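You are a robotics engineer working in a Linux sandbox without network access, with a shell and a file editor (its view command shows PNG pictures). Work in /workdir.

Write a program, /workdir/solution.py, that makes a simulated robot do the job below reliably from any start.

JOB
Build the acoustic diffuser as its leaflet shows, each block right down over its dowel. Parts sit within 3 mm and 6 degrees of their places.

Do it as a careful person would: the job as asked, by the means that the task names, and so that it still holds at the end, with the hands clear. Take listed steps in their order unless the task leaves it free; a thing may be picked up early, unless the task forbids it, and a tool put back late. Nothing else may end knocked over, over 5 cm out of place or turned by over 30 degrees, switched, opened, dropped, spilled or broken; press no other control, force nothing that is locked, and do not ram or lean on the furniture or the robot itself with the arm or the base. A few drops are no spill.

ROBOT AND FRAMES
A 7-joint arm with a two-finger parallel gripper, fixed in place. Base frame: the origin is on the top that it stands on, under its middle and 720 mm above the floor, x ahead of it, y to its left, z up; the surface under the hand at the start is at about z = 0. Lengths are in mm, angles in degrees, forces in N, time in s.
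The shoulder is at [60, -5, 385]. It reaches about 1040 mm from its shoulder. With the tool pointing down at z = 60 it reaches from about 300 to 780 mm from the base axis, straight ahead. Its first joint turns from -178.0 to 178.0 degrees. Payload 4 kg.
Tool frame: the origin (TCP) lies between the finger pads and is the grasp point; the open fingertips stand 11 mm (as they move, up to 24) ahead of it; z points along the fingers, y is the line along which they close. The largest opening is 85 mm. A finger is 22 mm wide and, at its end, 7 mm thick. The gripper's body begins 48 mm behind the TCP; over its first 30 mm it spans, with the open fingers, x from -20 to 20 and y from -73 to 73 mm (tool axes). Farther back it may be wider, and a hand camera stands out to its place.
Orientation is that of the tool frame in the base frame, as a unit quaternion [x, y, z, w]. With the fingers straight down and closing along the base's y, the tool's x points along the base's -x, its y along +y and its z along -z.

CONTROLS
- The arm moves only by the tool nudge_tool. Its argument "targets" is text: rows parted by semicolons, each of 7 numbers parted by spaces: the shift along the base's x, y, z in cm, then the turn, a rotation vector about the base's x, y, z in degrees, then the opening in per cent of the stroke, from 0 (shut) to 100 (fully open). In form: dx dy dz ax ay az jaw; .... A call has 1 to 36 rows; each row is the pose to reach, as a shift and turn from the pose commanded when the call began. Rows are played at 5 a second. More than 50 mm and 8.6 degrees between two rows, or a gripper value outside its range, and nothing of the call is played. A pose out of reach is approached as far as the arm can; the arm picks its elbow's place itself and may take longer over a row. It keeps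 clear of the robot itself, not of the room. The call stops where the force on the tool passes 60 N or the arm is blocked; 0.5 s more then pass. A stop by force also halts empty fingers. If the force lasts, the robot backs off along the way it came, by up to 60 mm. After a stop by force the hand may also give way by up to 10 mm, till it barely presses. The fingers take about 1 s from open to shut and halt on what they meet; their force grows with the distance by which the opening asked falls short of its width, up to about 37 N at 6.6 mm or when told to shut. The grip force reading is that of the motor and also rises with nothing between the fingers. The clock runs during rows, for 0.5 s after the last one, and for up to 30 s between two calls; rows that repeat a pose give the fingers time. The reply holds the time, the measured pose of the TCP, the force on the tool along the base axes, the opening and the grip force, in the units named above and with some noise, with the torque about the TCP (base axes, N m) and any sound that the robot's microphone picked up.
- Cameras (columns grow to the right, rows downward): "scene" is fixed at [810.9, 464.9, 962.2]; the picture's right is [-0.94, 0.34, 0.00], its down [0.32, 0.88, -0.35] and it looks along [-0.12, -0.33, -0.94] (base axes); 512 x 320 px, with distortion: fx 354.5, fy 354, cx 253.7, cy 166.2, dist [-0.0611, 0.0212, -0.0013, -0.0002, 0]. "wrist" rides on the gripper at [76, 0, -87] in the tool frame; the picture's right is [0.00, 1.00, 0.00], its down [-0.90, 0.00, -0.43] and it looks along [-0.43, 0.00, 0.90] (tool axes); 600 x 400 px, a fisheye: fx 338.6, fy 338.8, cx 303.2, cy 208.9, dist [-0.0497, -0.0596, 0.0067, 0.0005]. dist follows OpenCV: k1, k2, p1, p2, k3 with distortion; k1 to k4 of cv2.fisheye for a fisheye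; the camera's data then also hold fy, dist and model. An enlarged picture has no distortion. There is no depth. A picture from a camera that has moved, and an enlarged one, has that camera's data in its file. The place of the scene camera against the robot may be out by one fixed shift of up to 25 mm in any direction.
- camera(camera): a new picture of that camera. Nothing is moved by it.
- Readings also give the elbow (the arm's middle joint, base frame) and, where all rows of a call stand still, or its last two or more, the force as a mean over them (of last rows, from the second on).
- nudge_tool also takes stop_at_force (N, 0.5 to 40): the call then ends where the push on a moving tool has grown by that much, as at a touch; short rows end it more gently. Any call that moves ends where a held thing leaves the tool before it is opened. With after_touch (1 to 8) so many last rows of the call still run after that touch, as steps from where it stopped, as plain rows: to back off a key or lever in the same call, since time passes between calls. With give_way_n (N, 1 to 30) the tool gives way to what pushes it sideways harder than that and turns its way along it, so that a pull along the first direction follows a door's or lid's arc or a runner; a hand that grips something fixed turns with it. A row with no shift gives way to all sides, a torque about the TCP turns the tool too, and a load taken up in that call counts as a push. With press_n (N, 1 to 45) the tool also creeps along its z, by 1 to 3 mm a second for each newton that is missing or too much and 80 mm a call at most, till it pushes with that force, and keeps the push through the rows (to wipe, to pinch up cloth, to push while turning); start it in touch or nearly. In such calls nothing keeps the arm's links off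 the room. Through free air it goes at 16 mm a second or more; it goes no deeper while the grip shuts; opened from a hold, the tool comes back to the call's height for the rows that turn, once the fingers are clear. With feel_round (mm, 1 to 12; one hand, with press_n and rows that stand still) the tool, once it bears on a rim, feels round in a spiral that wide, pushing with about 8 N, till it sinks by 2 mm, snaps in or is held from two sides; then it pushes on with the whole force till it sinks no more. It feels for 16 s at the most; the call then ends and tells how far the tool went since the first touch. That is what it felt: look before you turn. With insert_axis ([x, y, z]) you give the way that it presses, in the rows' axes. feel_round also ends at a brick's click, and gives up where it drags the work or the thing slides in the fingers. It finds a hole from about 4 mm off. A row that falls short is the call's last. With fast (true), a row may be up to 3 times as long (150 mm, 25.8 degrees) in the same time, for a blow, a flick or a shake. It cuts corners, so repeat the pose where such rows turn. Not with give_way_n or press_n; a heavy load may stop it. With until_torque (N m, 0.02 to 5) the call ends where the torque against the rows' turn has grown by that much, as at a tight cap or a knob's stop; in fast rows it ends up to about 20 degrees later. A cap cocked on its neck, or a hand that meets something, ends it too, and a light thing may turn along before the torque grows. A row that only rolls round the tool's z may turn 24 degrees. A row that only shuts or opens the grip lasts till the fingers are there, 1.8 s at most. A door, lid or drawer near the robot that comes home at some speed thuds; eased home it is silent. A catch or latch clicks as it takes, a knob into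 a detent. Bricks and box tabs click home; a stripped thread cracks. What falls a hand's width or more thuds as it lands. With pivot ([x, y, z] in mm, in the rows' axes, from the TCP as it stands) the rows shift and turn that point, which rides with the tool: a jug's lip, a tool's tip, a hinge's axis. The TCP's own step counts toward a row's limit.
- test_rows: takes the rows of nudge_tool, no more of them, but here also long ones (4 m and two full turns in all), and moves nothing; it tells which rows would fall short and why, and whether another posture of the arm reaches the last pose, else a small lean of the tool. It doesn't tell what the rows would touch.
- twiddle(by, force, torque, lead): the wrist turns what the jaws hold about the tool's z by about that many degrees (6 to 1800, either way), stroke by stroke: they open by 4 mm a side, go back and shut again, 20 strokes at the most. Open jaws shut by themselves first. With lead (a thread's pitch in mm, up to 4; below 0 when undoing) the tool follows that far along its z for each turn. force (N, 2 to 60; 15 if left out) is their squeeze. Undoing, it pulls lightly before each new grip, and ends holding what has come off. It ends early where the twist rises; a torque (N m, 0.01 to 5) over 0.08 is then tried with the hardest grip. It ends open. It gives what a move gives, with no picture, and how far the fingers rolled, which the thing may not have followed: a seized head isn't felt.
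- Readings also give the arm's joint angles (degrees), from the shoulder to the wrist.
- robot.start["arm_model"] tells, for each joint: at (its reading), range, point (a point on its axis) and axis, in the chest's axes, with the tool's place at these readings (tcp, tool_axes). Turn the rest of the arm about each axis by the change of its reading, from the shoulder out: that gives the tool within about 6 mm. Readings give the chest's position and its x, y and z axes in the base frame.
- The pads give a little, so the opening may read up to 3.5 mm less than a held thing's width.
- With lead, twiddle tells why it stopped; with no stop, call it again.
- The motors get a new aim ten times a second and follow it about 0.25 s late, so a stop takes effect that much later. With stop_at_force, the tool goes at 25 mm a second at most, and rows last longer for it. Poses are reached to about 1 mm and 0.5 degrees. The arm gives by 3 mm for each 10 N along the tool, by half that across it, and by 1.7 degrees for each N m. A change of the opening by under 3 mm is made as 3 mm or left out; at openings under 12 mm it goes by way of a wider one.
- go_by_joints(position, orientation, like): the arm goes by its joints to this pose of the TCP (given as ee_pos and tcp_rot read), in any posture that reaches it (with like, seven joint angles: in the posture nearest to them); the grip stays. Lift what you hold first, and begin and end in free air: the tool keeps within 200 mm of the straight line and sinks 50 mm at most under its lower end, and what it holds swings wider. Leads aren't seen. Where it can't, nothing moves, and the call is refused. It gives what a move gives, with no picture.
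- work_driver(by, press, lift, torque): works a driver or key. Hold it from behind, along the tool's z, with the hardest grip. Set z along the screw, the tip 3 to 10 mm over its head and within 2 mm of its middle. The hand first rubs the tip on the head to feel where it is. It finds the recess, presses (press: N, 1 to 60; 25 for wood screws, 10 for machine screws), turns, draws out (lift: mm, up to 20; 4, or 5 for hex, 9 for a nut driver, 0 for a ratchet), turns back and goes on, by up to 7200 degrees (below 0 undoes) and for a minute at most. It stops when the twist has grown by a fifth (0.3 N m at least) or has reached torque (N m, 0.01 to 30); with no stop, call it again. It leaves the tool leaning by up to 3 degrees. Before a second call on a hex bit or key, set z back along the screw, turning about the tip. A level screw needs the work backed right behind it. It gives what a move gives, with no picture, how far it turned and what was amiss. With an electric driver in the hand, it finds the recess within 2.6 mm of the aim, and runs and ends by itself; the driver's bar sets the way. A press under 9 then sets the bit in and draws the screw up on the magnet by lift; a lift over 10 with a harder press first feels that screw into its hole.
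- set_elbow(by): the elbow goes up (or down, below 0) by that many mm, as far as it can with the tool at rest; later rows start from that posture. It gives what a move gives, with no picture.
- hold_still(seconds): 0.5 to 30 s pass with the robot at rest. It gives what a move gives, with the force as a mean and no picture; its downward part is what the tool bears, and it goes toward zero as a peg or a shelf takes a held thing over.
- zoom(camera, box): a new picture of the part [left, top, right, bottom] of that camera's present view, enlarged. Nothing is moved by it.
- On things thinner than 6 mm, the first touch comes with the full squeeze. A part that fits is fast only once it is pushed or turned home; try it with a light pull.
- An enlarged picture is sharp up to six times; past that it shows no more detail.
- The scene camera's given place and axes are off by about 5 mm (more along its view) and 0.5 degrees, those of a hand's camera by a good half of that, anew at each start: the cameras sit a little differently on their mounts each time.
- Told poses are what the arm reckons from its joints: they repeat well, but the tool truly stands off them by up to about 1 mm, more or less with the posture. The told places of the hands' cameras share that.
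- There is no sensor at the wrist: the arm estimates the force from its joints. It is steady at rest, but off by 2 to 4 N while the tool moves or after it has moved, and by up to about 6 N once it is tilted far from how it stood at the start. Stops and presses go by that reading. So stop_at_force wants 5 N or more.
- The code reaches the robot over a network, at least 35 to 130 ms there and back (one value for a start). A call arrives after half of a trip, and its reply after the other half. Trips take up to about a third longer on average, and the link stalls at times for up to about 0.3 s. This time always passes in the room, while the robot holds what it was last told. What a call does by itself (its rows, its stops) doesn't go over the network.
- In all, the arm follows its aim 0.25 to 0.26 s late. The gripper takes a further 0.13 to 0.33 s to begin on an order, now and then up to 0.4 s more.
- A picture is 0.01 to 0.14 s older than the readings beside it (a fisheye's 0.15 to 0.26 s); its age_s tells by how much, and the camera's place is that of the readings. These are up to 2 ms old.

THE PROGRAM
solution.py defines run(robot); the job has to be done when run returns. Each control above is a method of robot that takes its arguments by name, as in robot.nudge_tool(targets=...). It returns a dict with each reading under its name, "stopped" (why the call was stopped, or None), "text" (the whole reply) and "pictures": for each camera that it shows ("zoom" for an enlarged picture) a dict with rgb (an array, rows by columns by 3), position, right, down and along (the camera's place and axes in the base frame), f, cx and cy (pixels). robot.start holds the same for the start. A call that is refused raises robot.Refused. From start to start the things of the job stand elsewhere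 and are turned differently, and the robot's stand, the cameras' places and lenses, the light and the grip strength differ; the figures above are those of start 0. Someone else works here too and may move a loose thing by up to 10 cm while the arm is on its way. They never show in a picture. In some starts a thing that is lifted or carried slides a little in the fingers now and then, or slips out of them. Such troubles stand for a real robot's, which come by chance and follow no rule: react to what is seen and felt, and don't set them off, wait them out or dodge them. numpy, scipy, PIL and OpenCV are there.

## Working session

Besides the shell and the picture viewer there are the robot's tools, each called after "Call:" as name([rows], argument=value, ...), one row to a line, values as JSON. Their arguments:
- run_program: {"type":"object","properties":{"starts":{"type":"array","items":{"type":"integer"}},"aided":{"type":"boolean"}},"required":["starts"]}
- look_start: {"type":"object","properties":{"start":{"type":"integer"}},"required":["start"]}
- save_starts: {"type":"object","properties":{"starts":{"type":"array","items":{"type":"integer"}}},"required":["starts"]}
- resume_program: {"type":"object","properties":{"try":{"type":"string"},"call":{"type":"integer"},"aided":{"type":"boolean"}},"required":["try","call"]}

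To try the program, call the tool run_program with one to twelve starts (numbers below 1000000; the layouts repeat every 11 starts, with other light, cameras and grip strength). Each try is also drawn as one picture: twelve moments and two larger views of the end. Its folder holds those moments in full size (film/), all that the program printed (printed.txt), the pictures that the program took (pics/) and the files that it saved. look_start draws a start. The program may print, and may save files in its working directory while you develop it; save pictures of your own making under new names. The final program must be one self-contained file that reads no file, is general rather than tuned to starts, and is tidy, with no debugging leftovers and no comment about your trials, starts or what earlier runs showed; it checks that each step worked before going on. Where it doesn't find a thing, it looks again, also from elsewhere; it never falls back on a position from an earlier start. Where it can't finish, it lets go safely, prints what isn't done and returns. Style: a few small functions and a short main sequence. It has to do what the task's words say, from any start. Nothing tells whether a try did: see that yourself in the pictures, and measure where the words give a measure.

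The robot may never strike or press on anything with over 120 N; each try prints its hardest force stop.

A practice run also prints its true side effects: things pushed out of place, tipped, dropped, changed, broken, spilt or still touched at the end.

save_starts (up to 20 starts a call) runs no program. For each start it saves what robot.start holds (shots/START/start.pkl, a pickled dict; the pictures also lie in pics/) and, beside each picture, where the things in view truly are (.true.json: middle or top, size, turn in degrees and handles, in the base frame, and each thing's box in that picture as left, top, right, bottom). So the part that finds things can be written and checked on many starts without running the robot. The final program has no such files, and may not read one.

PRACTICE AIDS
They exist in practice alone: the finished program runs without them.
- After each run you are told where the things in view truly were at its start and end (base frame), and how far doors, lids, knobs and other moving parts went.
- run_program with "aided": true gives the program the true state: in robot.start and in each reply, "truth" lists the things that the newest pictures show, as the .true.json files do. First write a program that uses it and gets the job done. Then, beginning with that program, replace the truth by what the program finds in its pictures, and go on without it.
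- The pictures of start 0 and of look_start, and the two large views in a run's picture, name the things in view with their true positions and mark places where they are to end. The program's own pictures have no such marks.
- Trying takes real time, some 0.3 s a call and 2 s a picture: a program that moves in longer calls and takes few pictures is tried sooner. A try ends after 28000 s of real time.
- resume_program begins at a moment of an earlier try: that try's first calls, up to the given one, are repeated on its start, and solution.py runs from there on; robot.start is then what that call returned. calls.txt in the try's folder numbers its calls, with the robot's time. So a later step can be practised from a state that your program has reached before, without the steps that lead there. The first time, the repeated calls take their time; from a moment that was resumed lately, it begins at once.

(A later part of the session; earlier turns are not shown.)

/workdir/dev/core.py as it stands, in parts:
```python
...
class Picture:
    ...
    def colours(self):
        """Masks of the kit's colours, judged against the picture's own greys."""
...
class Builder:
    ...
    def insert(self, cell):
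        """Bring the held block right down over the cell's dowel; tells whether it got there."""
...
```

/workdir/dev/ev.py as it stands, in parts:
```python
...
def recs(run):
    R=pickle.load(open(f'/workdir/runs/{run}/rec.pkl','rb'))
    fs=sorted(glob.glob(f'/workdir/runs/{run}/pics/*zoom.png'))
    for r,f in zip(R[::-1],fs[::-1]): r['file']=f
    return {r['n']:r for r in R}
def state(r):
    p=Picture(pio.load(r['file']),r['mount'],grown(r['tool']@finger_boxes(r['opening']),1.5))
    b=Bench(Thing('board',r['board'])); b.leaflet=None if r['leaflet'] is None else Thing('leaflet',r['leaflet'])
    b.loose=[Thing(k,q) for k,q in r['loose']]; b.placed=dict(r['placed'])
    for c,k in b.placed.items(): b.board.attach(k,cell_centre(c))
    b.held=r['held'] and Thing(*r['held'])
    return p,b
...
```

```bash
cd /workdir && cat src/f_skills.py src/g_main.py; cat dev/log1.py dev/ev.py; ls runs/022_start118 runs/022_start118/pics | head -60
```

```text
# ---------------------------------------------------------------- working

def sight_board(arm, centre):
    """Look down on a place from three sides; gives the wide pictures and the close sightings of the board."""
    pictures, sightings, board, last_joint = [], [], Thing("board", pose()), arm.last_joint
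    for index in range(3):
        arm.glide(*swing(arm.aim, vantages(centre, last_joint)[index], arm.last_joint))
        pictures.append(arm.look())
        place = find_board(board, pictures[-1], [], centre)
        if place is not None:
            board, centre = board.at(place), place[:3, 3]
            picture = arm.look(corners(grown(board.boxes, 15)))
            if min(refine(board, [picture], [], FREE)[0] for _ in range(2)) > 0.7:
                sightings.append((picture, board))
    return pictures, sightings


def first_look(robot, arm):
    """Find the board, true up the hand camera on it, and note what else those pictures show."""
    scene = Picture(robot.zoom(camera="scene", box=[0, 0, *robot.start["pictures"]["scene"]["rgb"].shape[1::-1]])
                    ["pictures"]["zoom"])
    centres = [guess_board(scene, (500, 0), 650)[1][:3, 3]] + [600 * towards(angle) for angle in (0, 35, -35, 70, -70)]
    arm.grip(WIDE_OPEN)
    arm.glide(raised(arm.aim, max(0, LOOKOUT - arm.aim[2, 3])))
    for _ in range(8):
        pictures, sightings = sight_board(arm, centres[0])
        if len(sightings) == 3:
            mount, misfit = fit_mount(sightings)
            if misfit < 3:
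                break
        centres = [sightings[-1][1].middle, *centres[1:]] if sightings else centres[1:] + centres[:1]
    else:
        raise Trouble("the board was not found")
    arm.mount, board = mount, sightings[-1][1]
    bench = Bench(board.at(settled(board.pose)))
    for picture in pictures:
        picture.pose = picture.told @ mount
        bench.track_leaflet(picture)
    for picture in pictures:
        bench.observe(picture)
    return bench


class Builder:
    """The arm's skills, each of which checks its own outcome."""

    def __init__(self, arm, bench):
        self.arm, self.bench, self.grip = arm, bench, None

    def carried(self):
        """The held block, at the pose where the hand now has it."""
        self.bench.held.pose = self.arm.pose @ np.linalg.inv(self.grip)
        return self.bench.held

    def move(self, *targets, **options):
        """Glide through the targets; tells whether that ended without a stop. Notes a block that slips out."""
        arrived = self.arm.glide(*targets, **options)
        if self.bench.held and self.arm.opening < width_of(self.bench.held, self.grip) - 6:
            self.bench.lose(self.release())
            raise Trouble("the block slipped out of the fingers")
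        return arrived

    def feel(self, target):
        """Go slowly, and only as far as a touch; tells whether the way was free."""
        return self.move(target, step=2.0, stop_at_force=9)

    def approach(self, goal):
        """Go over everything else to the goal, with a fresh posture if need be; tells whether the arm got there."""
        arm, held, obstacles = self.arm, self.bench.held, self.bench.obstacles()
        load = np.linalg.inv(self.grip) @ held.solids if held else np.empty((0, 4, 4))
        if (held or not arm.twisted) and self.move(*route(arm, goal, load, obstacles)):
            return True
        if not arm.twisted:
            return False
        self.move(route(arm, arm.aim, load, obstacles)[0])
        arm.untwist()
        return self.move(*route(arm, goal, load, obstacles))

    def travel(self, goal):
        if not self.approach(goal):
            self.bench.shunned.append(goal)
            raise Trouble("the arm was stopped on its way")
        self.arm.lift_elbow()

    def look(self, points=None):
        if self.bench.held:
            self.carried()
        return self.arm.look(points)

    def view(self, vantage, points=None):
        """A picture from the vantage, or from as near it as the arm gets."""
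        if not self.bench.held and self.arm.jaw < WIDE_OPEN:
            self.move(within_reach(raised(self.arm.aim, max(0, 200 - self.arm.aim[2, 3]))))
            self.arm.jaw = WIDE_OPEN
        self.approach(vantage)
        return self.look(points)

    def inspect(self):
        """Look closely at the board from above; tells whether it is seen to stand as known."""
        bench = self.bench
        picture = self.view(vantages(bench.board.middle, 1)[1], corners(grown(bench.board.boxes, 15)))
        if not bench.track_board(picture):
            return False
        if bench.plan():
            bench.find_seated(picture)
        return True

    def seek(self, kind, pictures, centre):
        """Take a close look at whatever in the pictures might be a fallen block of this kind."""
        bench = self.bench
        for face in bench.suspects(pictures, kind, centre, 400):
            vantage_points = close_vantages(face, self.arm.camera, bench.obstacles())
            if bench.lacks(kind) and len(vantage_points) > 1:
                around = corners(pose(face) @ box((-85, -85, -50), (85, 85, 20)))
                bench.find_fallen([self.view(vantage, around) for vantage in vantage_points], kind, face)
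            bench.searched.append(face)

    def survey(self):
        """Look from one place after another until everything is accounted for."""
        bench, pictures = self.bench, []
        centre = bench.board.middle if bench.mishap is None else bench.mishap
        for vantage in vantages(centre, self.arm.last_joint):
            if bench.complete():
                bench.searched = []
                break
            pictures.append(self.view(vantage))
            bench.observe(pictures[-1])
            if len(pictures) % 4 == 3 and (len(pictures) > 3 or bench.mishap is not None) and not bench.complete():
                self.inspect()
                for kind in filter(bench.lacks, HEIGHTS):
                    self.seek(kind, pictures, centre)
        bench.mishap = None
        if not (bench.board_found and bench.leaflet and bench.plan()):
            raise Trouble("the board or the leaflet's plan was not found")

    def close_in(self, block, grip):
        """Bring the open fingers round a block, checking from close by that all still stands as planned."""
        bench, known, planned = self.bench, len(self.bench.besides()), block.pose
        self.travel(backed(planned @ grip, 110))
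        self.arm.jaw = opening_for(block, grip)
        for height in (45, 28):
            doubted = bench.observe(self.look(block.middle + lattice((-110, 110), (-110, 110), [0])))
            if (len(bench.besides()) < known or block not in bench.loose or np.abs(block.pose - planned).max() > 12
                    or comfort(bench, block, block.pose, grip) == -np.inf):
                raise Trouble("things no longer stand as planned")
            self.move(backed(block.pose @ grip, height))
        return block not in doubted and self.feel(block.pose @ grip)

    def pick(self, block, grip):
        """Take a block and measure how it sits in the fingers."""
        arm, bench = self.arm, self.bench
        if self.close_in(block, grip):
            arm.grip(0)
            bench.loose.remove(block)
            bench.held, self.grip = block, grip
            if abs(arm.opening - width_of(block, grip)) < 3.5 and self.measure_hold():
                return
            self.release()
        bench.shunned.append(arm.aim)
        bench.lose(block)
        self.move(backed(arm.aim, 60))
        raise Trouble("the grasp missed")

    def measure_hold(self, picture=None):
        """Find how the block sits in the fingers, also after it has slid; tells whether that is clear."""
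        block = self.carried()
        picture = picture or self.look(corners(grown(block.boxes, 20)))
        clear = fit_held(block, self.arm.pose, picture, self.bench.besides(block)) > 0.6
        if clear:
            self.grip = np.linalg.inv(block.pose) @ self.arm.pose
        return clear

    def release(self):
        """Open the fingers and draw them clear; gives the block that they held."""
        block, self.bench.held = self.carried(), None
        self.arm.grip(min(max(opening_for(block, self.grip), self.arm.opening + 8), WIDE_OPEN))
        self.move(backed(self.arm.aim, 45))
        return block

    def align(self, place):
        """Bring the held block to a pose, making up for the arm's coarse steps."""
        self.move(place @ self.grip)
        for _ in range(3):
            error = (place - self.carried().pose)[:3, 3] * (1, 1, 0)
            if np.abs(error).max() < 0.5:
                break
            self.move(pose(error) @ self.arm.aim)

    def sight(self, local):
        """Measure the held block and the board in one picture; tells whether the board is about where it was."""
        board, height = self.bench.board, HEIGHTS[self.bench.held.kind]
        picture, expected = self.look(corners(grown(board.boxes, 5))), board.pose @ local
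        if not (self.measure_hold(picture) and 5 < height - apply(self.grip, fingertip(SIDE) * UP)[0, 2] < 28):
            raise Trouble("the block has slid too far in the fingers")
        return self.bench.track_board(picture) and np.abs(board.pose @ local - expected).max() < 12

    def hover(self, cell):
        """Carry the held block over its cell, wherever the board is now; gives its goal in the board's frame."""
        bench = self.bench
        for _ in range(4):
            ease, goal = best_turn(bench, bench.held, bench.seat(cell), self.grip)
            if ease == -np.inf:
                raise Trouble("the cell cannot be reached with this grasp")
            local = np.linalg.inv(bench.board.pose) @ goal
            self.travel(raised(goal, HEIGHTS[bench.held.kind] + 25) @ self.grip)
            if self.sight(local):
                return local
            self.survey()
        raise Trouble("the board cannot be measured")

    def insert(self, cell):
        """Bring the held block right down over the cell's dowel; tells whether it got there."""
        bench, local = self.bench, self.hover(cell)
        over_dowel = DOWEL_TOP - FLOOR + 5
        height = max([over_dowel] + [HEIGHTS[kind] + 5 for near, kind in bench.placed.items()
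                                     if np.abs(np.subtract(near, cell)).max() == 1])
        self.move(bench.board.pose @ raised(local, height) @ self.grip)
        misses = 0
        while height > 2.5 and misses < 8 and self.sight(local):
            dither = 0.7 * np.sqrt(max(misses - 1, 0)) * towards(137 * misses)
            self.align(bench.board.pose @ local @ pose(dither + height * UP))
            free = self.feel(raised(self.arm.aim, (over_dowel if height > over_dowel + 5 else -4) - height))
            height = self.carried().pose[2, 3] - bench.seat(cell)[2, 3]
            if height > 2.5 and not free:
                misses, height = misses + 1, height + 4
                self.move(raised(self.arm.pose, 4))
        return height <= 2.5

    def fit(self, cell):
        """Set the held block in its cell, let go of it, and see that it sits there."""
        bench = self.bench
        if not self.insert(cell):
            raise Trouble("the block does not go over its dowel")
        block = self.release()
        bench.loose.append(block)
        if block in bench.observe(self.look(corners(grown(bench.board.boxes, 5)))) or not bench.admit(block):
            bench.lose(block)
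            raise Trouble("the block does not sit in its cell")

    def set_down(self, shy_of=()):
        """Leave the held block on a free spot of the table, as near upright as the grasp allows."""
        bench, block = self.bench, self.bench.held
        goals = [(max(worth, -500), place) for worth, place in rests(bench, block, shy_of)]
        goal = best_goal(bench, block, goals, self.grip)[2]
        if goal is None:
            raise Trouble("there is no free spot for the block")
        self.travel(raised(goal, 110) @ self.grip)
        clear = self.measure_hold()
        bench.observe(self.look())
        room = gap(goal @ block.solids, boxes_of(bench.besides(block)))
        if room < 6 or comfort(bench, block, goal, self.grip) == -np.inf:
            raise Trouble("the spot is no longer free")
        self.move(raised(goal, 20) @ self.grip)
        self.feel(raised(self.arm.aim, -30))
        self.release()
        block.pose = settled(goal)
        bench.loose.append(block)
        if not clear:
            bench.lose(block)

    def make_way(self, blocks, wanted):
        """Bring one of the blocks into a handier pose or, if none can be grasped, clear round the wanted things."""
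        bench = self.bench
        distances = {block: gap(block.boxes, boxes_of(wanted), 90) for block in bench.loose if block not in blocks}
        for block in blocks + sorted((block for block in distances if distances[block] < 90), key=distances.get):
            shy_of = [] if block in blocks else wanted
            move = best_move(bench, [block], rough_grasps(block.kind), rests(bench, block, shy_of))
            if move:
                self.pick(*move[:2])
                return self.set_down(shy_of)
        raise Trouble("no block can be grasped")

    def advance(self, kind):
        """Take the next step towards setting one more block of this kind."""
        bench = self.bench
        self.survey()
        if bench.held:
            return self.set_down()
        blocks = bench.on_board() or [block for block in bench.loose if block.kind == kind]
        if not blocks:
            raise Trouble(f"no {kind} block is to be seen")
        cells, grasps = bench.free_cells(kind), fitting_grasps(kind)
        seats = [(0, bench.seat(cell)) for cell in cells]
        move = best_move(bench, [block for block in blocks if block.kind == kind], grasps, seats)
        if move:
            self.pick(*move[:2])
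            self.fit(cells[move[2]])
        elif bench.on_board() or any(best_goal(bench, blocks[0], seats, grip)[0] > -np.inf for _, grip in grasps):
            self.make_way(blocks, blocks)
        else:
            self.make_way([], [bench.board])

    def withdraw(self):
        """Leave nothing in the hand and take it well clear; tells whether the work is then seen to stand."""
        for _ in range(3):
            with contextlib.suppress(Trouble):
                if self.bench.held:
                    self.set_down()
        with contextlib.suppress(Trouble):
            if self.bench.held:
                self.feel(raised(self.arm.aim, -corners(self.carried().boxes)[:, 2].min() - 10))
                self.release()
            return self.inspect()


# ---------------------------------------------------------------- the job

def build_step(builder, kind):
    """Set the three blocks of one of the leaflet's steps, going on after troubles unless one keeps coming back."""
    outcomes = []
    while list(builder.bench.placed.values()).count(kind) < 3:
        try:
            outcomes.append(builder.advance(kind))
        except Trouble as trouble:
            outcomes.append(str(trouble))
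            if outcomes[-5:].count(str(trouble)) == 5:
                raise
        if len(outcomes) > 45:
            raise Trouble("too many attempts came to nothing")


def run(robot):
    arm = Arm(robot)
    try:
        builder = Builder(arm, first_look(robot, arm))
    except Trouble as trouble:
        return print(f"Not done, no block is set: {trouble}.")
    try:
        for kind in HEIGHTS:
            build_step(builder, kind)
    except Trouble as trouble:
        print(f"Not done, {len(CELLS) - len(builder.bench.placed)} blocks are not set: {trouble}.")
    if not builder.withdraw():
        print("A last look does not confirm that the diffuser stands as it was built.")

# ======== development logging ========
import sys, pickle, time, traceback
np.set_printoptions(precision=2,suppress=True,linewidth=200)
_run=run; STATE={'last':None}; REC=[]; CALLS=[]
def P6(m): return np.r_[m[:3,3],turn_of(m)]
def TILT(m): return np.degrees(np.arccos(np.clip(m[2,2],-1,1)))
def PT(t): return f"{t.kind}({t.middle[0]:.1f},{t.middle[1]:.1f},{t.middle[2]:.1f}/{bearing(t.pose[:,0]):.0f} tilt {TILT(t.pose):.0f})"
def TRUE(t):
    T=[u for u in STATE['spy'].truth or [] if u['name'].startswith(t.kind+' diff')]
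    if not T: return 'true?'
    u=min(T,key=lambda u:np.linalg.norm(u['centre']-t.middle)); return f"err {t.middle-u['centre']} truetilt {u.get('tilt')}"
class Spy:
    def __init__(s,r): s.r=r; s.start=r.start; s.Refused=r.Refused; s.n=0; s.t=0; s.truth=None
    def __getattr__(s,k):
        def f(**kw):
            try: rep=getattr(s.r,k)(**kw)
            except s.r.Refused as e: print('REFUSED',k,e,str(kw)[:300]); raise
            s.n+=1; s.t=rep.get('time',s.t); s.truth=rep.get('truth',s.truth); s.rep=rep
            CALLS.append((s.n,k,{a:b for a,b in rep.items() if a not in('pictures','truth','text')}))
            if rep.get('stopped') and 'as much as was asked' not in rep['stopped']: print(f"    [{s.n} {s.t:.0f}s] STOP {rep['stopped'][:90]} pos {rep['ee_pos']} F {rep['force']} open {rep['opening']} J {rep['joint angles']}")
            for line in rep['text'].split('\n'):
                if 'sound' in line.lower() or 'heard' in line.lower(): print(f"    [{s.n}]",line)
            return rep
        return f
def wrapm(cls,name,before=None,after=None):
    f=getattr(cls,name)
    def g(self,*a,**k):
        c=before(self,*a,**k) if before else None
        try: r=f(self,*a,**k)
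        except Trouble as e:
            if not getattr(e,'said',0): print(f"{N()} TROUBLE in {name}: {e}"); e.said=1
            raise
        if after: after(self,c,r,*a,**k)
        return r
    setattr(cls,name,g)
N=lambda: f"[{STATE['spy'].n} {STATE['spy'].t:.0f}s]"
SAID=set()
def _look(self,c,r,*a,**k):
    b=self.bench
    for t in STATE['spy'].truth or []:
        if 'block' in t['name'] and t.get('tilt',0)>3 and not b.held:
            key=str((t['name'],t['centre'],t['yaw'],t['tilt']))
            if key not in SAID: SAID.add(key); print('    TRUE tilted',t['name'][:6],t['centre'],t['yaw'],t['tilt'])
    REC.append(dict(n=STATE['spy'].n,tool=self.arm.pose.copy(),opening=self.arm.opening,mount=self.arm.mount,grip=self.grip,held=b.held and (b.held.kind,b.held.pose),
        board=b.board.pose,placed=dict(b.placed),loose=[(t.kind,t.pose) for t in b.loose],leaflet=b.leaflet and b.leaflet.pose,truth=STATE['spy'].truth,homes=list(b.homes),mishap=b.mishap,votes=b.votes.copy()))
wrapm(Builder,'look',after=_look)
wrapm(Builder,'pick',before=lambda s,b,g:print(N(),'PICK',PT(b),'lean %.0f roll %.0f'%(stance(b.pose@g)[1],roll(b.pose@g)),'grip',P6(g)[:3],'blean %.0f'%stance(g)[1],TRUE(b)))
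wrapm(Builder,'insert',before=lambda s,c:print(N(),'INSERT',c))
wrapm(Builder,'fit',after=lambda s,c,r,cell:print(N(),'PLACED',cell))
wrapm(Bench,'admit',before=lambda s,b:min((P6(np.linalg.inv(s.seat(c))@b.pose) for c in s.free_cells(b.kind)),key=lambda e:np.linalg.norm(e[:3]),default=None),after=lambda s,c,r,b:print('   ',N(),'admit',r,c) if r or abs(c[:3]).max()<20 else 0)
wrapm(Builder,'set_down',before=lambda s,*a:print(N(),'SET_DOWN'),after=lambda s,c,r,*a:print(N(),'LEFT',PT(s.bench.loose[-1])))
wrapm(Builder,'make_way',before=lambda s,b,w:print(N(),'MAKE_WAY',[PT(t) for t in b]))
wrapm(Arm,'untwist',before=lambda s:print(N(),'UNTWIST',STATE['spy'].rep['joint angles']),after=lambda s,c,r:print('    ->',STATE['spy'].rep['joint angles']))
wrapm(Arm,'lift_elbow',before=lambda s:s.elbow,after=lambda s,c,r:c is s.elbow or print('   ',N(),'ELBOW',c[2],'->',s.elbow[2],STATE['spy'].rep['joint angles']))
wrapm(Builder,'advance'); wrapm(Builder,'travel'); wrapm(Builder,'hover'); wrapm(Builder,'move')
wrapm(Builder,'approach',after=lambda s,c,r,g:(r and max(abs(np.array(STATE['spy'].rep['joint angles'])[[2,4]]))<100) or print('   ',N(),'approach',r,'miss',P6(np.linalg.inv(g)@s.arm.pose),'stance',np.array(stance(g)),'roll %.0f'%roll(g),'J',STATE['spy'].rep['joint angles']))
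wrapm(Builder,'survey',before=lambda s:None if s.bench.complete() else print(N(),'SURVEY',s.bench.board_found,bool(s.bench.leaflet),bool(s.bench.plan()),[k for k in HEIGHTS if s.bench.lacks(k)],s.bench.mishap))
wrapm(Builder,'measure_hold',before=lambda s,*p:s.grip,after=lambda s,c,r,*p:print('   ',N(),'hold',r,'change',P6(c@np.linalg.inv(s.grip)),'m %.2f'%STATE['held']))
wrapm(Builder,'align',after=lambda s,c,r,pl:print('   ',N(),'align err',P6(np.linalg.inv(pl)@s.carried().pose)))
wrapm(Builder,'feel',after=lambda s,c,r,by:print('   ',N(),'feel',r,'z %.1f'%(s.carried().pose[2,3] if s.bench.held else s.arm.pose[2,3]),'short %.1f'%np.linalg.norm((by-s.arm.pose)[:3,3]),'F',STATE['spy'].rep['force']))
wrapm(Bench,'track_board',before=lambda s,p:s.board.pose,after=lambda s,c,r,p:(s.held or not s.board_found or apart(c,s.board.pose)>3) and print('   ',N(),'board',r,P6(np.linalg.inv(c)@s.board.pose),'m',STATE['last']))
wrapm(Bench,'suspects',after=lambda s,c,r,P,k,ce,reach:print('   ',N(),'suspects',k,reach,np.round(r).tolist()))
def _ends(s,c,r,b,p):
    if hasattr(b,'debug'):
        if b.debug[0]>0.06 or TILT(b.pose)>5 or c[2,2]!=b.pose[2,2]: print('   ',N(),'ends',PT(b),'depth/facing/scale',np.array(b.debug),'faith %.2f'%b.faith,'FLIP' if c[2,2]!=b.pose[2,2] else '',TRUE(b))
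        del b.debug
wrapm(Bench,'check_ends',before=lambda s,b,p:b.pose,after=_ends)
def _obs(s,c,r,p):
    gone=[PT(t.at(q)) for t,q in c if t not in s.loose]; new=[PT(t) for t in s.loose if t not in [x for x,_ in c]]
    mv=[PT(t)+' by %.0f'%apart(q,t.pose) for t,q in c if t in s.loose and apart(q,t.pose)>5]
    if gone or new or mv or r: print('   ',N(),'gone',gone,'new',new if len(new)<4 else len(new),'moved',mv,'doubted',[PT(t) for t in r])
wrapm(Bench,'observe',before=lambda s,p:[(t,t.pose) for t in s.loose],after=_obs)
_refine=refine; _fit_held=fit_held; _fit_fallen=fit_fallen
def refine(*a):
    r=_refine(*a); STATE['last']=np.array(r); return r
def fit_held(*a):
    STATE['held']=_fit_held(*a); return STATE['held']
def fit_fallen(*a):
    m,b=_fit_fallen(*a); print('   ',N(),'fallen m %.2f'%m,PT(b),TRUE(b)); return m,b
def run(robot):
    out=sys.stdout; sys.stdout=open('log.txt','w'); STATE['spy']=Spy(robot); t0=time.process_time()
    try: _run(STATE['spy'])
    except Exception: traceback.print_exc(file=sys.stdout)
    print('END cpu %.0f'%(time.process_time()-t0)); sys.stdout.flush(); pickle.dump(REC,open('rec.pkl','wb')); pickle.dump(CALLS,open('calls.pkl','wb')); sys.stdout=out
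wrapm(Builder,'inspect',before=lambda s:len(s.bench.placed),after=lambda s,c,r:print('   ',N(),'inspect',r,STATE['last'],'SEATED' if len(s.bench.placed)>c else ''))
import sys; sys.path.insert(0,'/workdir/dev')
from core import *
import core, pio, pickle, glob, time
np.set_printoptions(precision=2,suppress=True,linewidth=170)
def survey_pics(run,mount=np.eye(4)):
    fs=sorted(glob.glob(f'/workdir/runs/{run}/pics/*zoom.png'))
    rec=pickle.load(open(f'/workdir/runs/{run}/rec.pkl','rb'))
    scene=Picture(pio.load(fs[0]))
    out=[]
    for f,r in zip(fs[1:],rec):
        p=Picture(pio.load(f),mount,grown(r['tool']@finger_boxes(r['opening']),1.5)); p.name=r['name']; p.file=f; p.tool=r['tool']
        out.append(p)
    return scene,out
KIND={30:'short',55:'low',80:'medium',105:'tall'}
def true_things(s):
    out=[]
    for t in pio.truth(s):
        k='board' if 'board' in t['name'] else 'leaflet' if 'leaflet' in t['name'] else KIND[t['size'][2]] if 'block' in t['name'] else None
        if k is None: continue
        th=Thing(k,pose((*t['centre'][:2],0),(0,0,t['yaw'])))
        if not any(o.kind==k and apart(o.pose,th.pose)<4 for o in out): out.append(th)
    if s%11==10: out.append(Thing('leaflet',pose((808,34,0),(0,0,-135))))
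    return out
def draw(p,things,scale=1.5,others=True):
    im=cv2.resize(np.uint8(p.rgb[...,::-1]),None,fx=scale,fy=scale,interpolation=cv2.INTER_CUBIC)
    for t in things:
        pts=outline(t,p,[o for o in things if o is not t] if others else [])[0]
        for u in (p.project(pts)+0.5)*scale-0.5:
            cv2.circle(im,(int(u[0]*16),int(u[1]*16)),14,(0,255,0),-1,cv2.LINE_AA,4)
    return im
def calibrated(s,run='010'):
    scene,P=survey_pics(f'{run}_start{s}')
    tb=[t for t in true_things(s) if t.kind=='board'][0]
    sight=[]
    for p in P:
        if p.name=='wide': continue
        b=Thing('board',tb.pose.copy()); settle(b,p,[],10,3,2.0); refine(b,[p],[],FREE); refine(b,[p],[],FREE); sight.append((p,b))
    M,res=fit_mount(sight)
    for p,b in sight: b.pose=p.told@M@np.linalg.inv(p.pose)@b.pose
    for p in P: p.pose=p.told@M
    return scene,P,sight
def recs(run):
    R=pickle.load(open(f'/workdir/runs/{run}/rec.pkl','rb'))
    fs=sorted(glob.glob(f'/workdir/runs/{run}/pics/*zoom.png'))
    for r,f in zip(R[::-1],fs[::-1]): r['file']=f
    return {r['n']:r for r in R}
def state(r):
    p=Picture(pio.load(r['file']),r['mount'],grown(r['tool']@finger_boxes(r['opening']),1.5))
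    b=Bench(Thing('board',r['board'])); b.leaflet=None if r['leaflet'] is None else Thing('leaflet',r['leaflet'])
    b.loose=[Thing(k,q) for k,q in r['loose']]; b.placed=dict(r['placed'])
    for c,k in b.placed.items(): b.board.attach(k,cell_centre(c))
    b.held=r['held'] and Thing(*r['held'])
    return p,b
def plain_run(run):
    """pictures of a try without a log, by call number, with the mount fitted"""
    calls=[int(l.split()[0]) for l in open(f'/workdir/runs/{run}/calls.txt') if l.split()[-1]=='zoom']
    fs=dict(zip(calls,sorted(glob.glob(f'/workdir/runs/{run}/pics/*zoom.png'))))
    s=int(run.split('start')[1]); T=true_things(s%11); tb=[t for t in T if t.kind=='board'][0]; sight=[]
    for n in (6,9,12):
        p=Picture(pio.load(fs[n])); b=Thing('board',tb.pose.copy()); settle(b,p,[],10,3,2.0); refine(b,[p],[],FREE); refine(b,[p],[],FREE); sight.append((p,b))
    M,res=fit_mount(sight)
    cam=pose((76,0,-87),np.column_stack([(0,1,0),unit(np.array([-.9,0,-.43])),unit(np.array([-.43,0,.9]))]))
    def pic(n,opening=85):
        d=pio.load(fs[n]); p=Picture(d,M); return p
    return fs,pic,T,M
runs/022_start118:
calls.pkl
calls.txt
film
film.png
log.txt
pics
printed.txt
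rec.pkl
solution.py

runs/022_start118/pics:
000_scene.json
000_scene.png
000_wrist.json
000_wrist.png
001_zoom.json
001_zoom.png
006_zoom.json
006_zoom.png
007_zoom.json
007_zoom.png
009_zoom.json
009_zoom.png
010_zoom.json
010_zoom.png
013_zoom.json
013_zoom.png
014_zoom.json
014_zoom.png
017_zoom.json
017_zoom.png
020_zoom.json
020_zoom.png
023_zoom.json
023_zoom.png
025_zoom.json
025_zoom.png
028_zoom.json
028_zoom.png
030_zoom.json
030_zoom.png
033_zoom.json
033_zoom.png
035_zoom.json
035_zoom.png
038_zoom.json
038_zoom.png
040_zoom.json
040_zoom.png
043_zoom.json
043_zoom.png
046_zoom.json
046_zoom.png
048_zoom.json
048_zoom.png
051_zoom.json
051_zoom.png
054_zoom.json
054_zoom.png
```

```bash
cd /workdir && head -40 runs/022_start118/log.txt | cut -c1-260; cat > tmp/t30.py <<'E'
import sys; sys.path.insert(0,'/workdir/dev')
from ev import *
run=sys.argv[1]; R=recs(run); ims=[]
COL={'short':(150,220,255),'low':(200,200,0),'medium':(0,120,255),'tall':(30,30,120),'label':(255,0,255),'grey':(90,90,90)}
for n in map(int,sys.argv[2:]):
    p,b=state(R[n]); im=np.uint8(p.rgb[...,::-1]).copy(); m=np.zeros_like(im)
    for k,c in COL.items(): m[p.colours[k]>0]=c
    ims.append(cv2.resize(np.vstack([im,m]),(560,1120)))
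cv2.imwrite('/workdir/tmp/a.png',np.hstack(ims))
E
python3 tmp/t30.py 022_start118 20 22 24
```

```text
    [12 18s] gone [] new 7 moved [] doubted []
    [12 18s] gone [] new ['medium(520.3,259.5,40.2/31 tilt 0)', 'tall(721.0,-121.6,52.5/-43 tilt 0)'] moved [] doubted []
    [12 18s] gone [] new ['tall(639.4,-42.8,52.3/-25 tilt 0)'] moved [] doubted ['medium(478.9,112.8,39.3/-23 tilt 0)']
[12 18s] SURVEY True True True ['short', 'medium'] None
    [14 28s] gone [] new [] moved [] doubted ['medium(478.9,112.8,39.3/-23 tilt 0)']
    [16 34s] gone [] new ['short(833.0,-28.1,15.8/10 tilt 0)'] moved [] doubted []
    [18 40s] gone [] new [] moved [] doubted ['medium(520.3,259.5,40.2/31 tilt 0)']
    [20 44s] gone ['medium(520.3,259.5,40.2/31 tilt 0)'] new [] moved [] doubted ['short(704.1,334.1,14.2/12 tilt 1)', 'medium(520.3,259.5,40.2/31 tilt 0)']
    [22 48s] gone ['medium(478.6,113.0,39.3/-23 tilt 0)'] new [] moved [] doubted ['medium(478.6,113.0,39.3/-23 tilt 0)']
    [24 53s] gone ['short(833.2,-29.4,16.1/10 tilt 0)'] new [] moved [] doubted ['short(848.5,79.3,14.2/-36 tilt 1)', 'short(833.2,-29.4,16.1/10 tilt 0)']
    [28 62s] inspect True [0.23 1.  ] 
    [28 62s] suspects short 400 [[520.0, 258.0, 78.0], [752.0, -62.0, 70.0]]
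    [34 78s] suspects short 40 [[520.0, 254.0, 86.0]]
    [34 78s] fallen m 0.76 short(519.2,258.5,65.1/30 tilt 0) true?
    [34 78s] suspects medium 400 [[476.0, 106.0, 30.0], [740.0, -46.0, 38.0]]
    [40 106s] suspects medium 40 [[472.0, 110.0, 30.0]]
    [40 106s] fallen m 0.49 medium(480.0,112.0,31.4/67 tilt 0) true?
    [43 131s] approach True miss [ 0.79 -0.49 -0.39  0.22 -0.05 -0.22] stance [56.12 48.  ] roll 90 J [-76.8, 85.6, -105.4, 56.2, 48.6, 90.9, 70.2]
[45 132s] UNTWIST [-76.9, 85.5, -105.4, 56.2, 48.6, 90.9, 70.2]
    -> [-45.5, 12.9, -15.0, 86.1, 4.4, 66.4, -3.7]
    [49 142s] suspects medium 40 [[744.0, -50.0, 38.0]]
    [49 142s] fallen m 0.98 medium(749.3,-59.2,39.2/33 tilt 0) true?
    [55 170s] gone ['medium(749.3,-59.2,40.0/33 tilt 0)'] new [] moved [] doubted ['medium(749.3,-59.2,40.0/33 tilt 0)']
    [57 175s] gone ['short(849.1,79.8,14.3/-37 tilt 1)'] new [] moved [] doubted ['short(849.1,79.8,14.3/-37 tilt 1)']
    [59 180s] inspect True [0.1 1. ] 
    [59 180s] suspects short 400 [[844.0, 82.0, 30.0], [832.0, -30.0, 30.0]]
    [65 191s] suspects short 40 [[848.0, 82.0, 30.0]]
    [65 191s] fallen m 0.74 short(846.9,79.1,12.2/143 tilt 3) true?
    [65 191s] suspects medium 400 [[476.0, 106.0, 30.0], [528.0, 254.0, 30.0]]
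    [71 220s] suspects medium 40 [[472.0, 110.0, 30.0]]
    [71 220s] fallen m 0.48 medium(479.2,111.7,29.7/67 tilt 1) true?
    [77 249s] suspects medium 40 [[520.0, 258.0, 30.0]]
    [77 249s] fallen m 0.54 medium(518.1,258.8,25.8/30 tilt 10) true?
[77 249s] PICK short(518.0,259.0,67.4/30 tilt 1) lean -1 roll 1 grip [ 0.    0.   33.44] blean 0 true?
    [81 267s] gone ['short(519.1,257.9,64.5/30 tilt 1)'] new ['medium(519.2,258.1,39.5/30 tilt 0)'] moved [] doubted ['short(519.1,257.9,64.5/30 tilt 1)']
[81 267s] TROUBLE in pick: things no longer stand as planned
[81 267s] SURVEY True True True ['short', 'medium'] None
    [86 281s] gone [] new ['short(832.5,-28.3,15.3/10 tilt 0)'] moved [] doubted ['short(847.8,80.5,14.3/144 tilt 0)']
    [88 287s] gone [] new ['medium(478.3,113.3,39.6/-23 tilt 0)'] moved [] doubted []
    [90 291s] gone [] new [] moved [] doubted ['short(703.6,333.7,14.8/12 tilt 1)', 'medium(518.9,259.5,39.5/30 tilt 0)']
```

View /workdir/tmp/a.png

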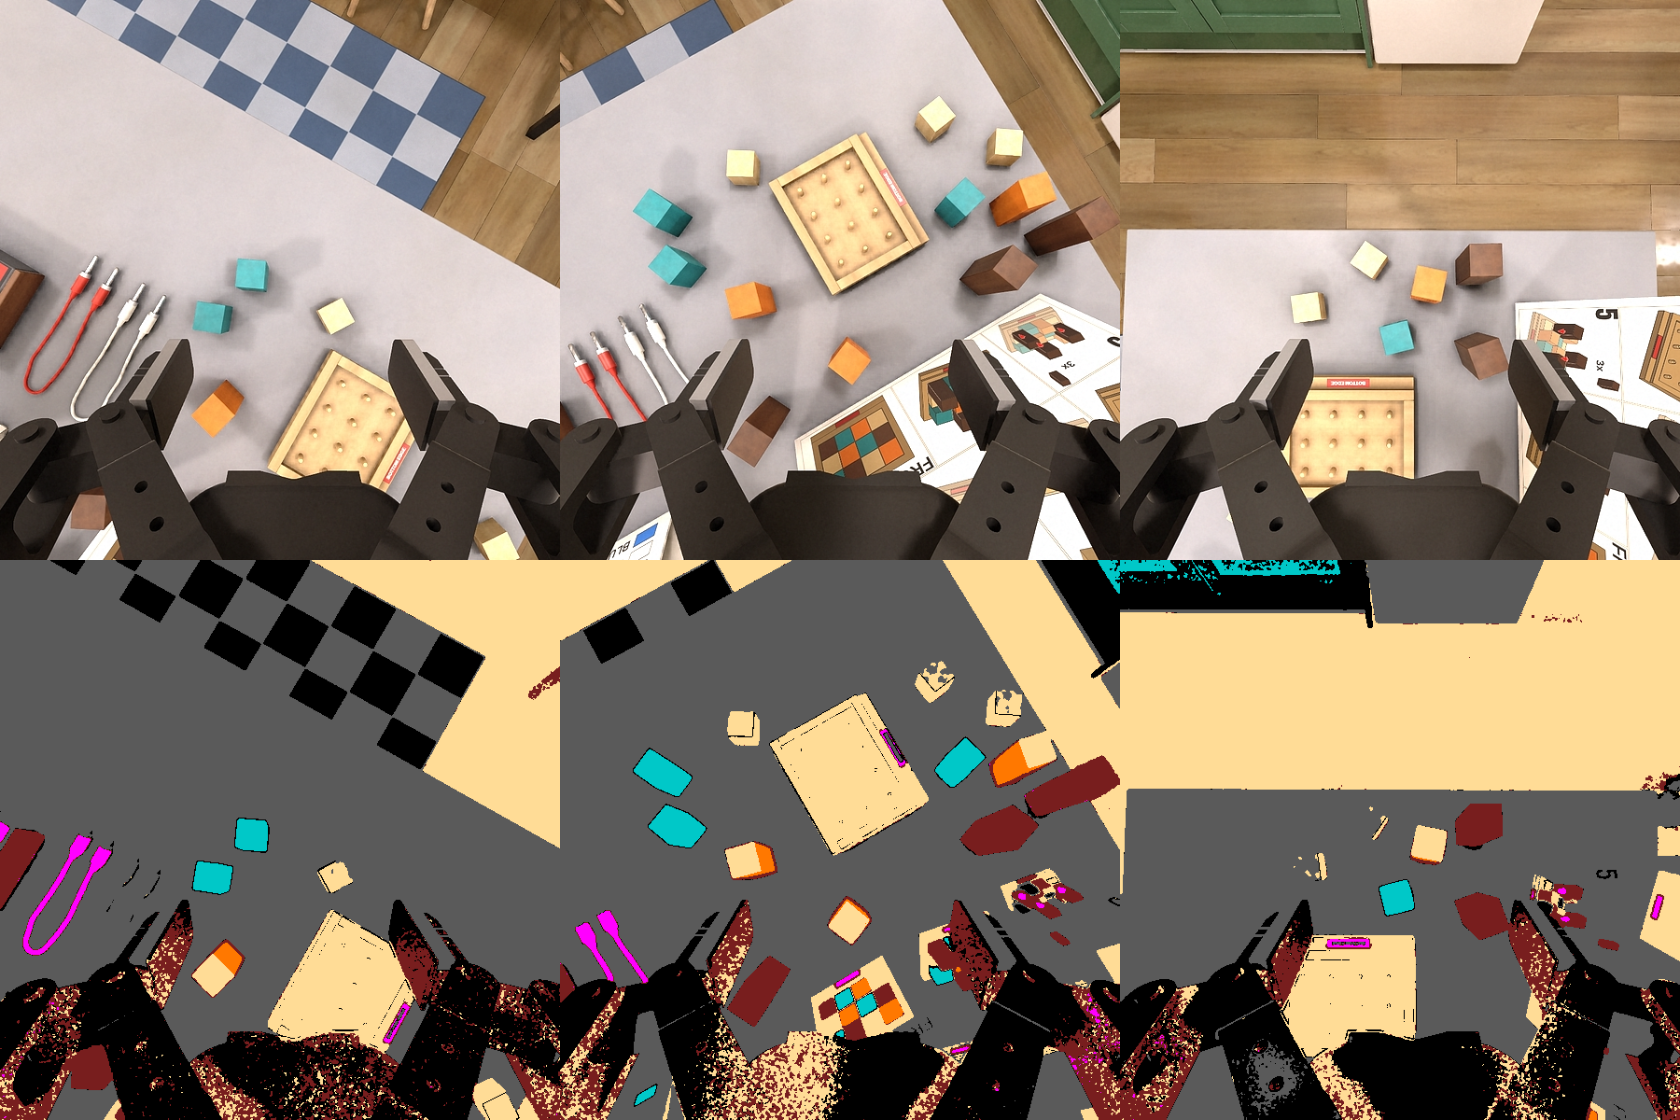

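```bash
cd /workdir && cat dev/pio.py; ls runs | tr '\n' ' '; ls shots | tr '\n' ' '; ls runs/*/rec.pkl | wc -l; grep -n "234 763\|232 761\|230 748" runs/022_start118/log.txt | cut -c1-200; cat runs/022_start118/printed.txt | head
```

```text
import json,cv2,numpy as np
def load(f):
    d=json.load(open(f[:-4]+'.json'))
    p={k:(np.array(v) if isinstance(v,list) else v) for k,v in d.items()}
    p['rgb']=cv2.imread(f)[...,::-1].copy(); return p
def proj(p,X):
    d=X-p['position']; z=d@p['along']
    return np.stack([p['cx']+p['f']*(d@p['right'])/z,p['cy']+p['f']*(d@p['down'])/z],-1)
import pickle
def shot(s,cam):
    """start picture as a pinhole picture"""
    p=dict(pickle.load(open(f'/workdir/shots/{s}/start.pkl','rb'))['pictures'][cam])
    K=np.array([[p['f'],0,p['cx']],[0,p['fy'],p['cy']],[0,0,1]])
    if p['model']=='fisheye':
        N=np.array([[320,0,300],[0,320,300],[0,0,1.]]); m=cv2.fisheye.initUndistortRectifyMap(K,np.array(p['dist']),np.eye(3),N,(600,600),cv2.CV_32FC1)
    else:
        N=K.copy(); N[1,1]=N[0,0]; m=cv2.initUndistortRectifyMap(K,np.array(p['dist']),np.eye(3),N,p['rgb'].shape[1::-1],cv2.CV_32FC1)
    p['rgb']=cv2.remap(p['rgb'],*m,cv2.INTER_LINEAR); p['f'],p['cx'],p['cy']=N[0,0],N[0,2],N[1,2]
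    return p
def truth(s):
    out=[]
    for k in [k for k in range(s%11,40,11) if k!=23]:
        for cam in('scene','wrist'):
            for t in json.load(open(f'/workdir/shots/{k}/pics/000_{cam}.true.json'))['things']:
                if not any(t['name']==o['name'] and t['centre']==o['centre'] for o in out): out.append(t)
    return out
002_start0 002_start1 002_start2 002_start3 002_start4 002_start5 002_start7 002_start8 003_start2 003_start7 004_start7 005_start7 006_start7 007_start1 009_start7 010_start0 010_start1 010_start10 010_start2 010_start3 010_start4 010_start5 010_start6 010_start7 010_start8 010_start9 011_start7 012_start7 013_start11 013_start12 013_start13 013_start14 013_start15 013_start16 013_start17 013_start19 013_start20 013_start21 014_start14 014_start15 014_start17 014_start19 014_start21 015_start14 016_start14 016_start22 016_start24 016_start26 017_start14 017_start22 017_start25 017_start27 017_start28 017_start29 018_start100 018_start101 018_start102 018_start103 018_start104 018_start105 018_start106 018_start107 018_start108 018_start109 018_start110 019_start100 019_start102 019_start107 020_start30 020_start31 020_start32 020_start33 020_start34 020_start35 021_start30 022_start111 022_start112 022_start113 022_start114 022_start115 022_start116 022_start117 022_start118 022_start119 022_start120 022_start121 0 1 10 11 12 13 14 15 16 17 18 19 2 20 21 22 24 25 26 27 28 29 3 30 31 32 33 34 35 36 37 38 39 4 5 6 7 8 9 58
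108:    [230 748s] suspects medium 40 [[744.0, -54.0, 38.0]]
109:    [230 748s] fallen m 1.00 medium(749.0,-59.6,38.3/33 tilt 0) true?
110:[230 748s] PICK short(849.4,79.3,14.9/-37 tilt 1) lean 20 roll -43 grip [-6.57  0.   36.04] blean 20 true?
111:    [232 761s] gone [] new ['short(834.3,-28.5,15.7/10 tilt 0)'] moved [] doubted []
112:    [234 763s] gone ['short(848.1,81.2,15.1/-37 tilt 1)'] new [] moved [] doubted ['short(848.1,81.2,15.1/-37 tilt 1)']
113:[234 763s] TROUBLE in pick: things no longer stand as planned
114:[234 763s] SURVEY True True True ['short', 'medium'] None
```

Call:
save_starts(starts=[1000,1001,1002,1003,1004,1005,1006,1007,1008,1009,1010,1011,1012,1013,1014,1015,1016,1017,1018,1019])

```text
shots/1000: start.pkl, pics/000_scene.true.json, pics/000_wrist.true.json
shots/1001: start.pkl, pics/000_scene.true.json, pics/000_wrist.true.json
shots/1002: start.pkl, pics/000_scene.true.json, pics/000_wrist.true.json
shots/1003: start.pkl, pics/000_scene.true.json, pics/000_wrist.true.json
shots/1004: start.pkl, pics/000_scene.true.json, pics/000_wrist.true.json
shots/1005: start.pkl, pics/000_scene.true.json, pics/000_wrist.true.json
shots/1006: start.pkl, pics/000_scene.true.json, pics/000_wrist.true.json
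shots/1007: start.pkl, pics/000_scene.true.json, pics/000_wrist.true.json
shots/1008: start.pkl, pics/000_scene.true.json, pics/000_wrist.true.json
shots/1009: start.pkl, pics/000_scene.true.json, pics/000_wrist.true.json
shots/1010: start.pkl, pics/000_scene.true.json, pics/000_wrist.true.json
shots/1011: start.pkl, pics/000_scene.true.json, pics/000_wrist.true.json
shots/1012: start.pkl, pics/000_scene.true.json, pics/000_wrist.true.json
shots/1013: start.pkl, pics/000_scene.true.json, pics/000_wrist.true.json
shots/1014: start.pkl, pics/000_scene.true.json, pics/000_wrist.true.json
shots/1015: start.pkl, pics/000_scene.true.json, pics/000_wrist.true.json
shots/1016: start.pkl, pics/000_scene.true.json, pics/000_wrist.true.json
shots/1017: start.pkl, pics/000_scene.true.json, pics/000_wrist.true.json
shots/1018: start.pkl, pics/000_scene.true.json, pics/000_wrist.true.json
shots/1019: start.pkl, pics/000_scene.true.json, pics/000_wrist.true.json
```

Call:
save_starts(starts=[1020,1021,1022,1023,1024,1025,1026,1027,1028,1029,1030,1031,1032,1033,1034,1035,1036,1037,1038,1039])

```text
shots/1020: start.pkl, pics/000_scene.true.json, pics/000_wrist.true.json
shots/1021: start.pkl, pics/000_scene.true.json, pics/000_wrist.true.json
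shots/1022: start.pkl, pics/000_scene.true.json, pics/000_wrist.true.json
shots/1023: start.pkl, pics/000_scene.true.json, pics/000_wrist.true.json
shots/1024: start.pkl, pics/000_scene.true.json, pics/000_wrist.true.json
shots/1025: start.pkl, pics/000_scene.true.json, pics/000_wrist.true.json
shots/1026: start.pkl, pics/000_scene.true.json, pics/000_wrist.true.json
shots/1027: start.pkl, pics/000_scene.true.json, pics/000_wrist.true.json
shots/1028: start.pkl, pics/000_scene.true.json, pics/000_wrist.true.json
shots/1029: start.pkl, pics/000_scene.true.json, pics/000_wrist.true.json
shots/1030: start.pkl, pics/000_scene.true.json, pics/000_wrist.true.json
shots/1031: start.pkl, pics/000_scene.true.json, pics/000_wrist.true.json
shots/1032: start.pkl, pics/000_scene.true.json, pics/000_wrist.true.json
shots/1033: start.pkl, pics/000_scene.true.json, pics/000_wrist.true.json
shots/1034: start.pkl, pics/000_scene.true.json, pics/000_wrist.true.json
shots/1035: start.pkl, pics/000_scene.true.json, pics/000_wrist.true.json
shots/1036: start.pkl, pics/000_scene.true.json, pics/000_wrist.true.json
shots/1037: start.pkl, pics/000_scene.true.json, pics/000_wrist.true.json
shots/1038: start.pkl, pics/000_scene.true.json, pics/000_wrist.true.json
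shots/1039: start.pkl, pics/000_scene.true.json, pics/000_wrist.true.json
```

Call:
save_starts(starts=[1040,1041,1042,1043,1044,1045,1046,1047,1048,1049,1050,1051,1052,1053,1054,1055,1056,1057,1058,1059])

```text
shots/1040: start.pkl, pics/000_scene.true.json, pics/000_wrist.true.json
shots/1041: start.pkl, pics/000_scene.true.json, pics/000_wrist.true.json
shots/1042: start.pkl, pics/000_scene.true.json, pics/000_wrist.true.json
shots/1043: start.pkl, pics/000_scene.true.json, pics/000_wrist.true.json
shots/1044: start.pkl, pics/000_scene.true.json, pics/000_wrist.true.json
shots/1045: start.pkl, pics/000_scene.true.json, pics/000_wrist.true.json
shots/1046: start.pkl, pics/000_scene.true.json, pics/000_wrist.true.json
shots/1047: start.pkl, pics/000_scene.true.json, pics/000_wrist.true.json
shots/1048: start.pkl, pics/000_scene.true.json, pics/000_wrist.true.json
shots/1049: start.pkl, pics/000_scene.true.json, pics/000_wrist.true.json
shots/1050: start.pkl, pics/000_scene.true.json, pics/000_wrist.true.json
shots/1051: start.pkl, pics/000_scene.true.json, pics/000_wrist.true.json
shots/1052: start.pkl, pics/000_scene.true.json, pics/000_wrist.true.json
shots/1053: start.pkl, pics/000_scene.true.json, pics/000_wrist.true.json
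shots/1054: start.pkl, pics/000_scene.true.json, pics/000_wrist.true.json
shots/1055: start.pkl, pics/000_scene.true.json, pics/000_wrist.true.json
shots/1056: start.pkl, pics/000_scene.true.json, pics/000_wrist.true.json
shots/1057: start.pkl, pics/000_scene.true.json, pics/000_wrist.true.json
shots/1058: start.pkl, pics/000_scene.true.json, pics/000_wrist.true.json
shots/1059: start.pkl, pics/000_scene.true.json, pics/000_wrist.true.json
```

Call:
save_starts(starts=[1060,1061,1062,1063,1064,1065,1066,1067,1068,1069,1070,1071,1072,1073,1074,1075,1076,1077,1078,1079])

```text
shots/1060: start.pkl, pics/000_scene.true.json, pics/000_wrist.true.json
shots/1061: start.pkl, pics/000_scene.true.json, pics/000_wrist.true.json
shots/1062: start.pkl, pics/000_scene.true.json, pics/000_wrist.true.json
shots/1063: start.pkl, pics/000_scene.true.json, pics/000_wrist.true.json
shots/1064: start.pkl, pics/000_scene.true.json, pics/000_wrist.true.json
shots/1065: start.pkl, pics/000_scene.true.json, pics/000_wrist.true.json
shots/1066: start.pkl, pics/000_scene.true.json, pics/000_wrist.true.json
shots/1067: start.pkl, pics/000_scene.true.json, pics/000_wrist.true.json
shots/1068: start.pkl, pics/000_scene.true.json, pics/000_wrist.true.json
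shots/1069: start.pkl, pics/000_scene.true.json, pics/000_wrist.true.json
shots/1070: start.pkl, pics/000_scene.true.json, pics/000_wrist.true.json
start 1071: the simulator could not run this start; take another
shots/1072: start.pkl, pics/000_scene.true.json, pics/000_wrist.true.json
shots/1073: start.pkl, pics/000_scene.true.json, pics/000_wrist.true.json
shots/1074: start.pkl, pics/000_scene.true.json, pics/000_wrist.true.json
shots/1075: start.pkl, pics/000_scene.true.json, pics/000_wrist.true.json
shots/1076: start.pkl, pics/000_scene.true.json, pics/000_wrist.true.json
shots/1077: start.pkl, pics/000_scene.true.json, pics/000_wrist.true.json
shots/1078: start.pkl, pics/000_scene.true.json, pics/000_wrist.true.json
shots/1079: start.pkl, pics/000_scene.true.json, pics/000_wrist.true.json
```

Call:
save_starts(starts=[1080,1081,1082,1083,1084,1085,1086,1087,1088,1089,1090,1091,1092,1093,1094,1095,1096,1097,1098,1099])

```text
shots/1080: start.pkl, pics/000_scene.true.json, pics/000_wrist.true.json
shots/1081: start.pkl, pics/000_scene.true.json, pics/000_wrist.true.json
shots/1082: start.pkl, pics/000_scene.true.json, pics/000_wrist.true.json
start 1083: the simulator could not run this start; take another
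shots/1084: start.pkl, pics/000_scene.true.json, pics/000_wrist.true.json
shots/1085: start.pkl, pics/000_scene.true.json, pics/000_wrist.true.json
shots/1086: start.pkl, pics/000_scene.true.json, pics/000_wrist.true.json
shots/1087: start.pkl, pics/000_scene.true.json, pics/000_wrist.true.json
shots/1088: start.pkl, pics/000_scene.true.json, pics/000_wrist.true.json
shots/1089: start.pkl, pics/000_scene.true.json, pics/000_wrist.true.json
shots/1090: start.pkl, pics/000_scene.true.json, pics/000_wrist.true.json
start 1091: the simulator could not run this start; take another
shots/1092: start.pkl, pics/000_scene.true.json, pics/000_wrist.true.json
shots/1093: start.pkl, pics/000_scene.true.json, pics/000_wrist.true.json
shots/1094: start.pkl, pics/000_scene.true.json, pics/000_wrist.true.json
shots/1095: start.pkl, pics/000_scene.true.json, pics/000_wrist.true.json
shots/1096: start.pkl, pics/000_scene.true.json, pics/000_wrist.true.json
shots/1097: start.pkl, pics/000_scene.true.json, pics/000_wrist.true.json
shots/1098: start.pkl, pics/000_scene.true.json, pics/000_wrist.true.json
shots/1099: start.pkl, pics/000_scene.true.json, pics/000_wrist.true.json
```

Call:
save_starts(starts=[1100,1101,1102,1103,1104,1105,1106,1107,1108,1109,1110,1111,1112,1113,1114,1115,1116,1117,1118,118])

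```text
shots/1100: start.pkl, pics/000_scene.true.json, pics/000_wrist.true.json
shots/1101: start.pkl, pics/000_scene.true.json, pics/000_wrist.true.json
shots/1102: start.pkl, pics/000_scene.true.json, pics/000_wrist.true.json
shots/1103: start.pkl, pics/000_scene.true.json, pics/000_wrist.true.json
shots/1104: start.pkl, pics/000_scene.true.json, pics/000_wrist.true.json
shots/1105: start.pkl, pics/000_scene.true.json, pics/000_wrist.true.json
shots/1106: start.pkl, pics/000_scene.true.json, pics/000_wrist.true.json
shots/1107: start.pkl, pics/000_scene.true.json, pics/000_wrist.true.json
shots/1108: start.pkl, pics/000_scene.true.json, pics/000_wrist.true.json
shots/1109: start.pkl, pics/000_scene.true.json, pics/000_wrist.true.json
shots/1110: start.pkl, pics/000_scene.true.json, pics/000_wrist.true.json
shots/1111: start.pkl, pics/000_scene.true.json, pics/000_wrist.true.json
shots/1112: start.pkl, pics/000_scene.true.json, pics/000_wrist.true.json
shots/1113: start.pkl, pics/000_scene.true.json, pics/000_wrist.true.json
shots/1114: start.pkl, pics/000_scene.true.json, pics/000_wrist.true.json
shots/1115: start.pkl, pics/000_scene.true.json, pics/000_wrist.true.json
shots/1116: start.pkl, pics/000_scene.true.json, pics/000_wrist.true.json
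shots/1117: start.pkl, pics/000_scene.true.json, pics/000_wrist.true.json
shots/1118: start.pkl, pics/000_scene.true.json, pics/000_wrist.true.json
shots/118: start.pkl, pics/000_scene.true.json, pics/000_wrist.true.json
```

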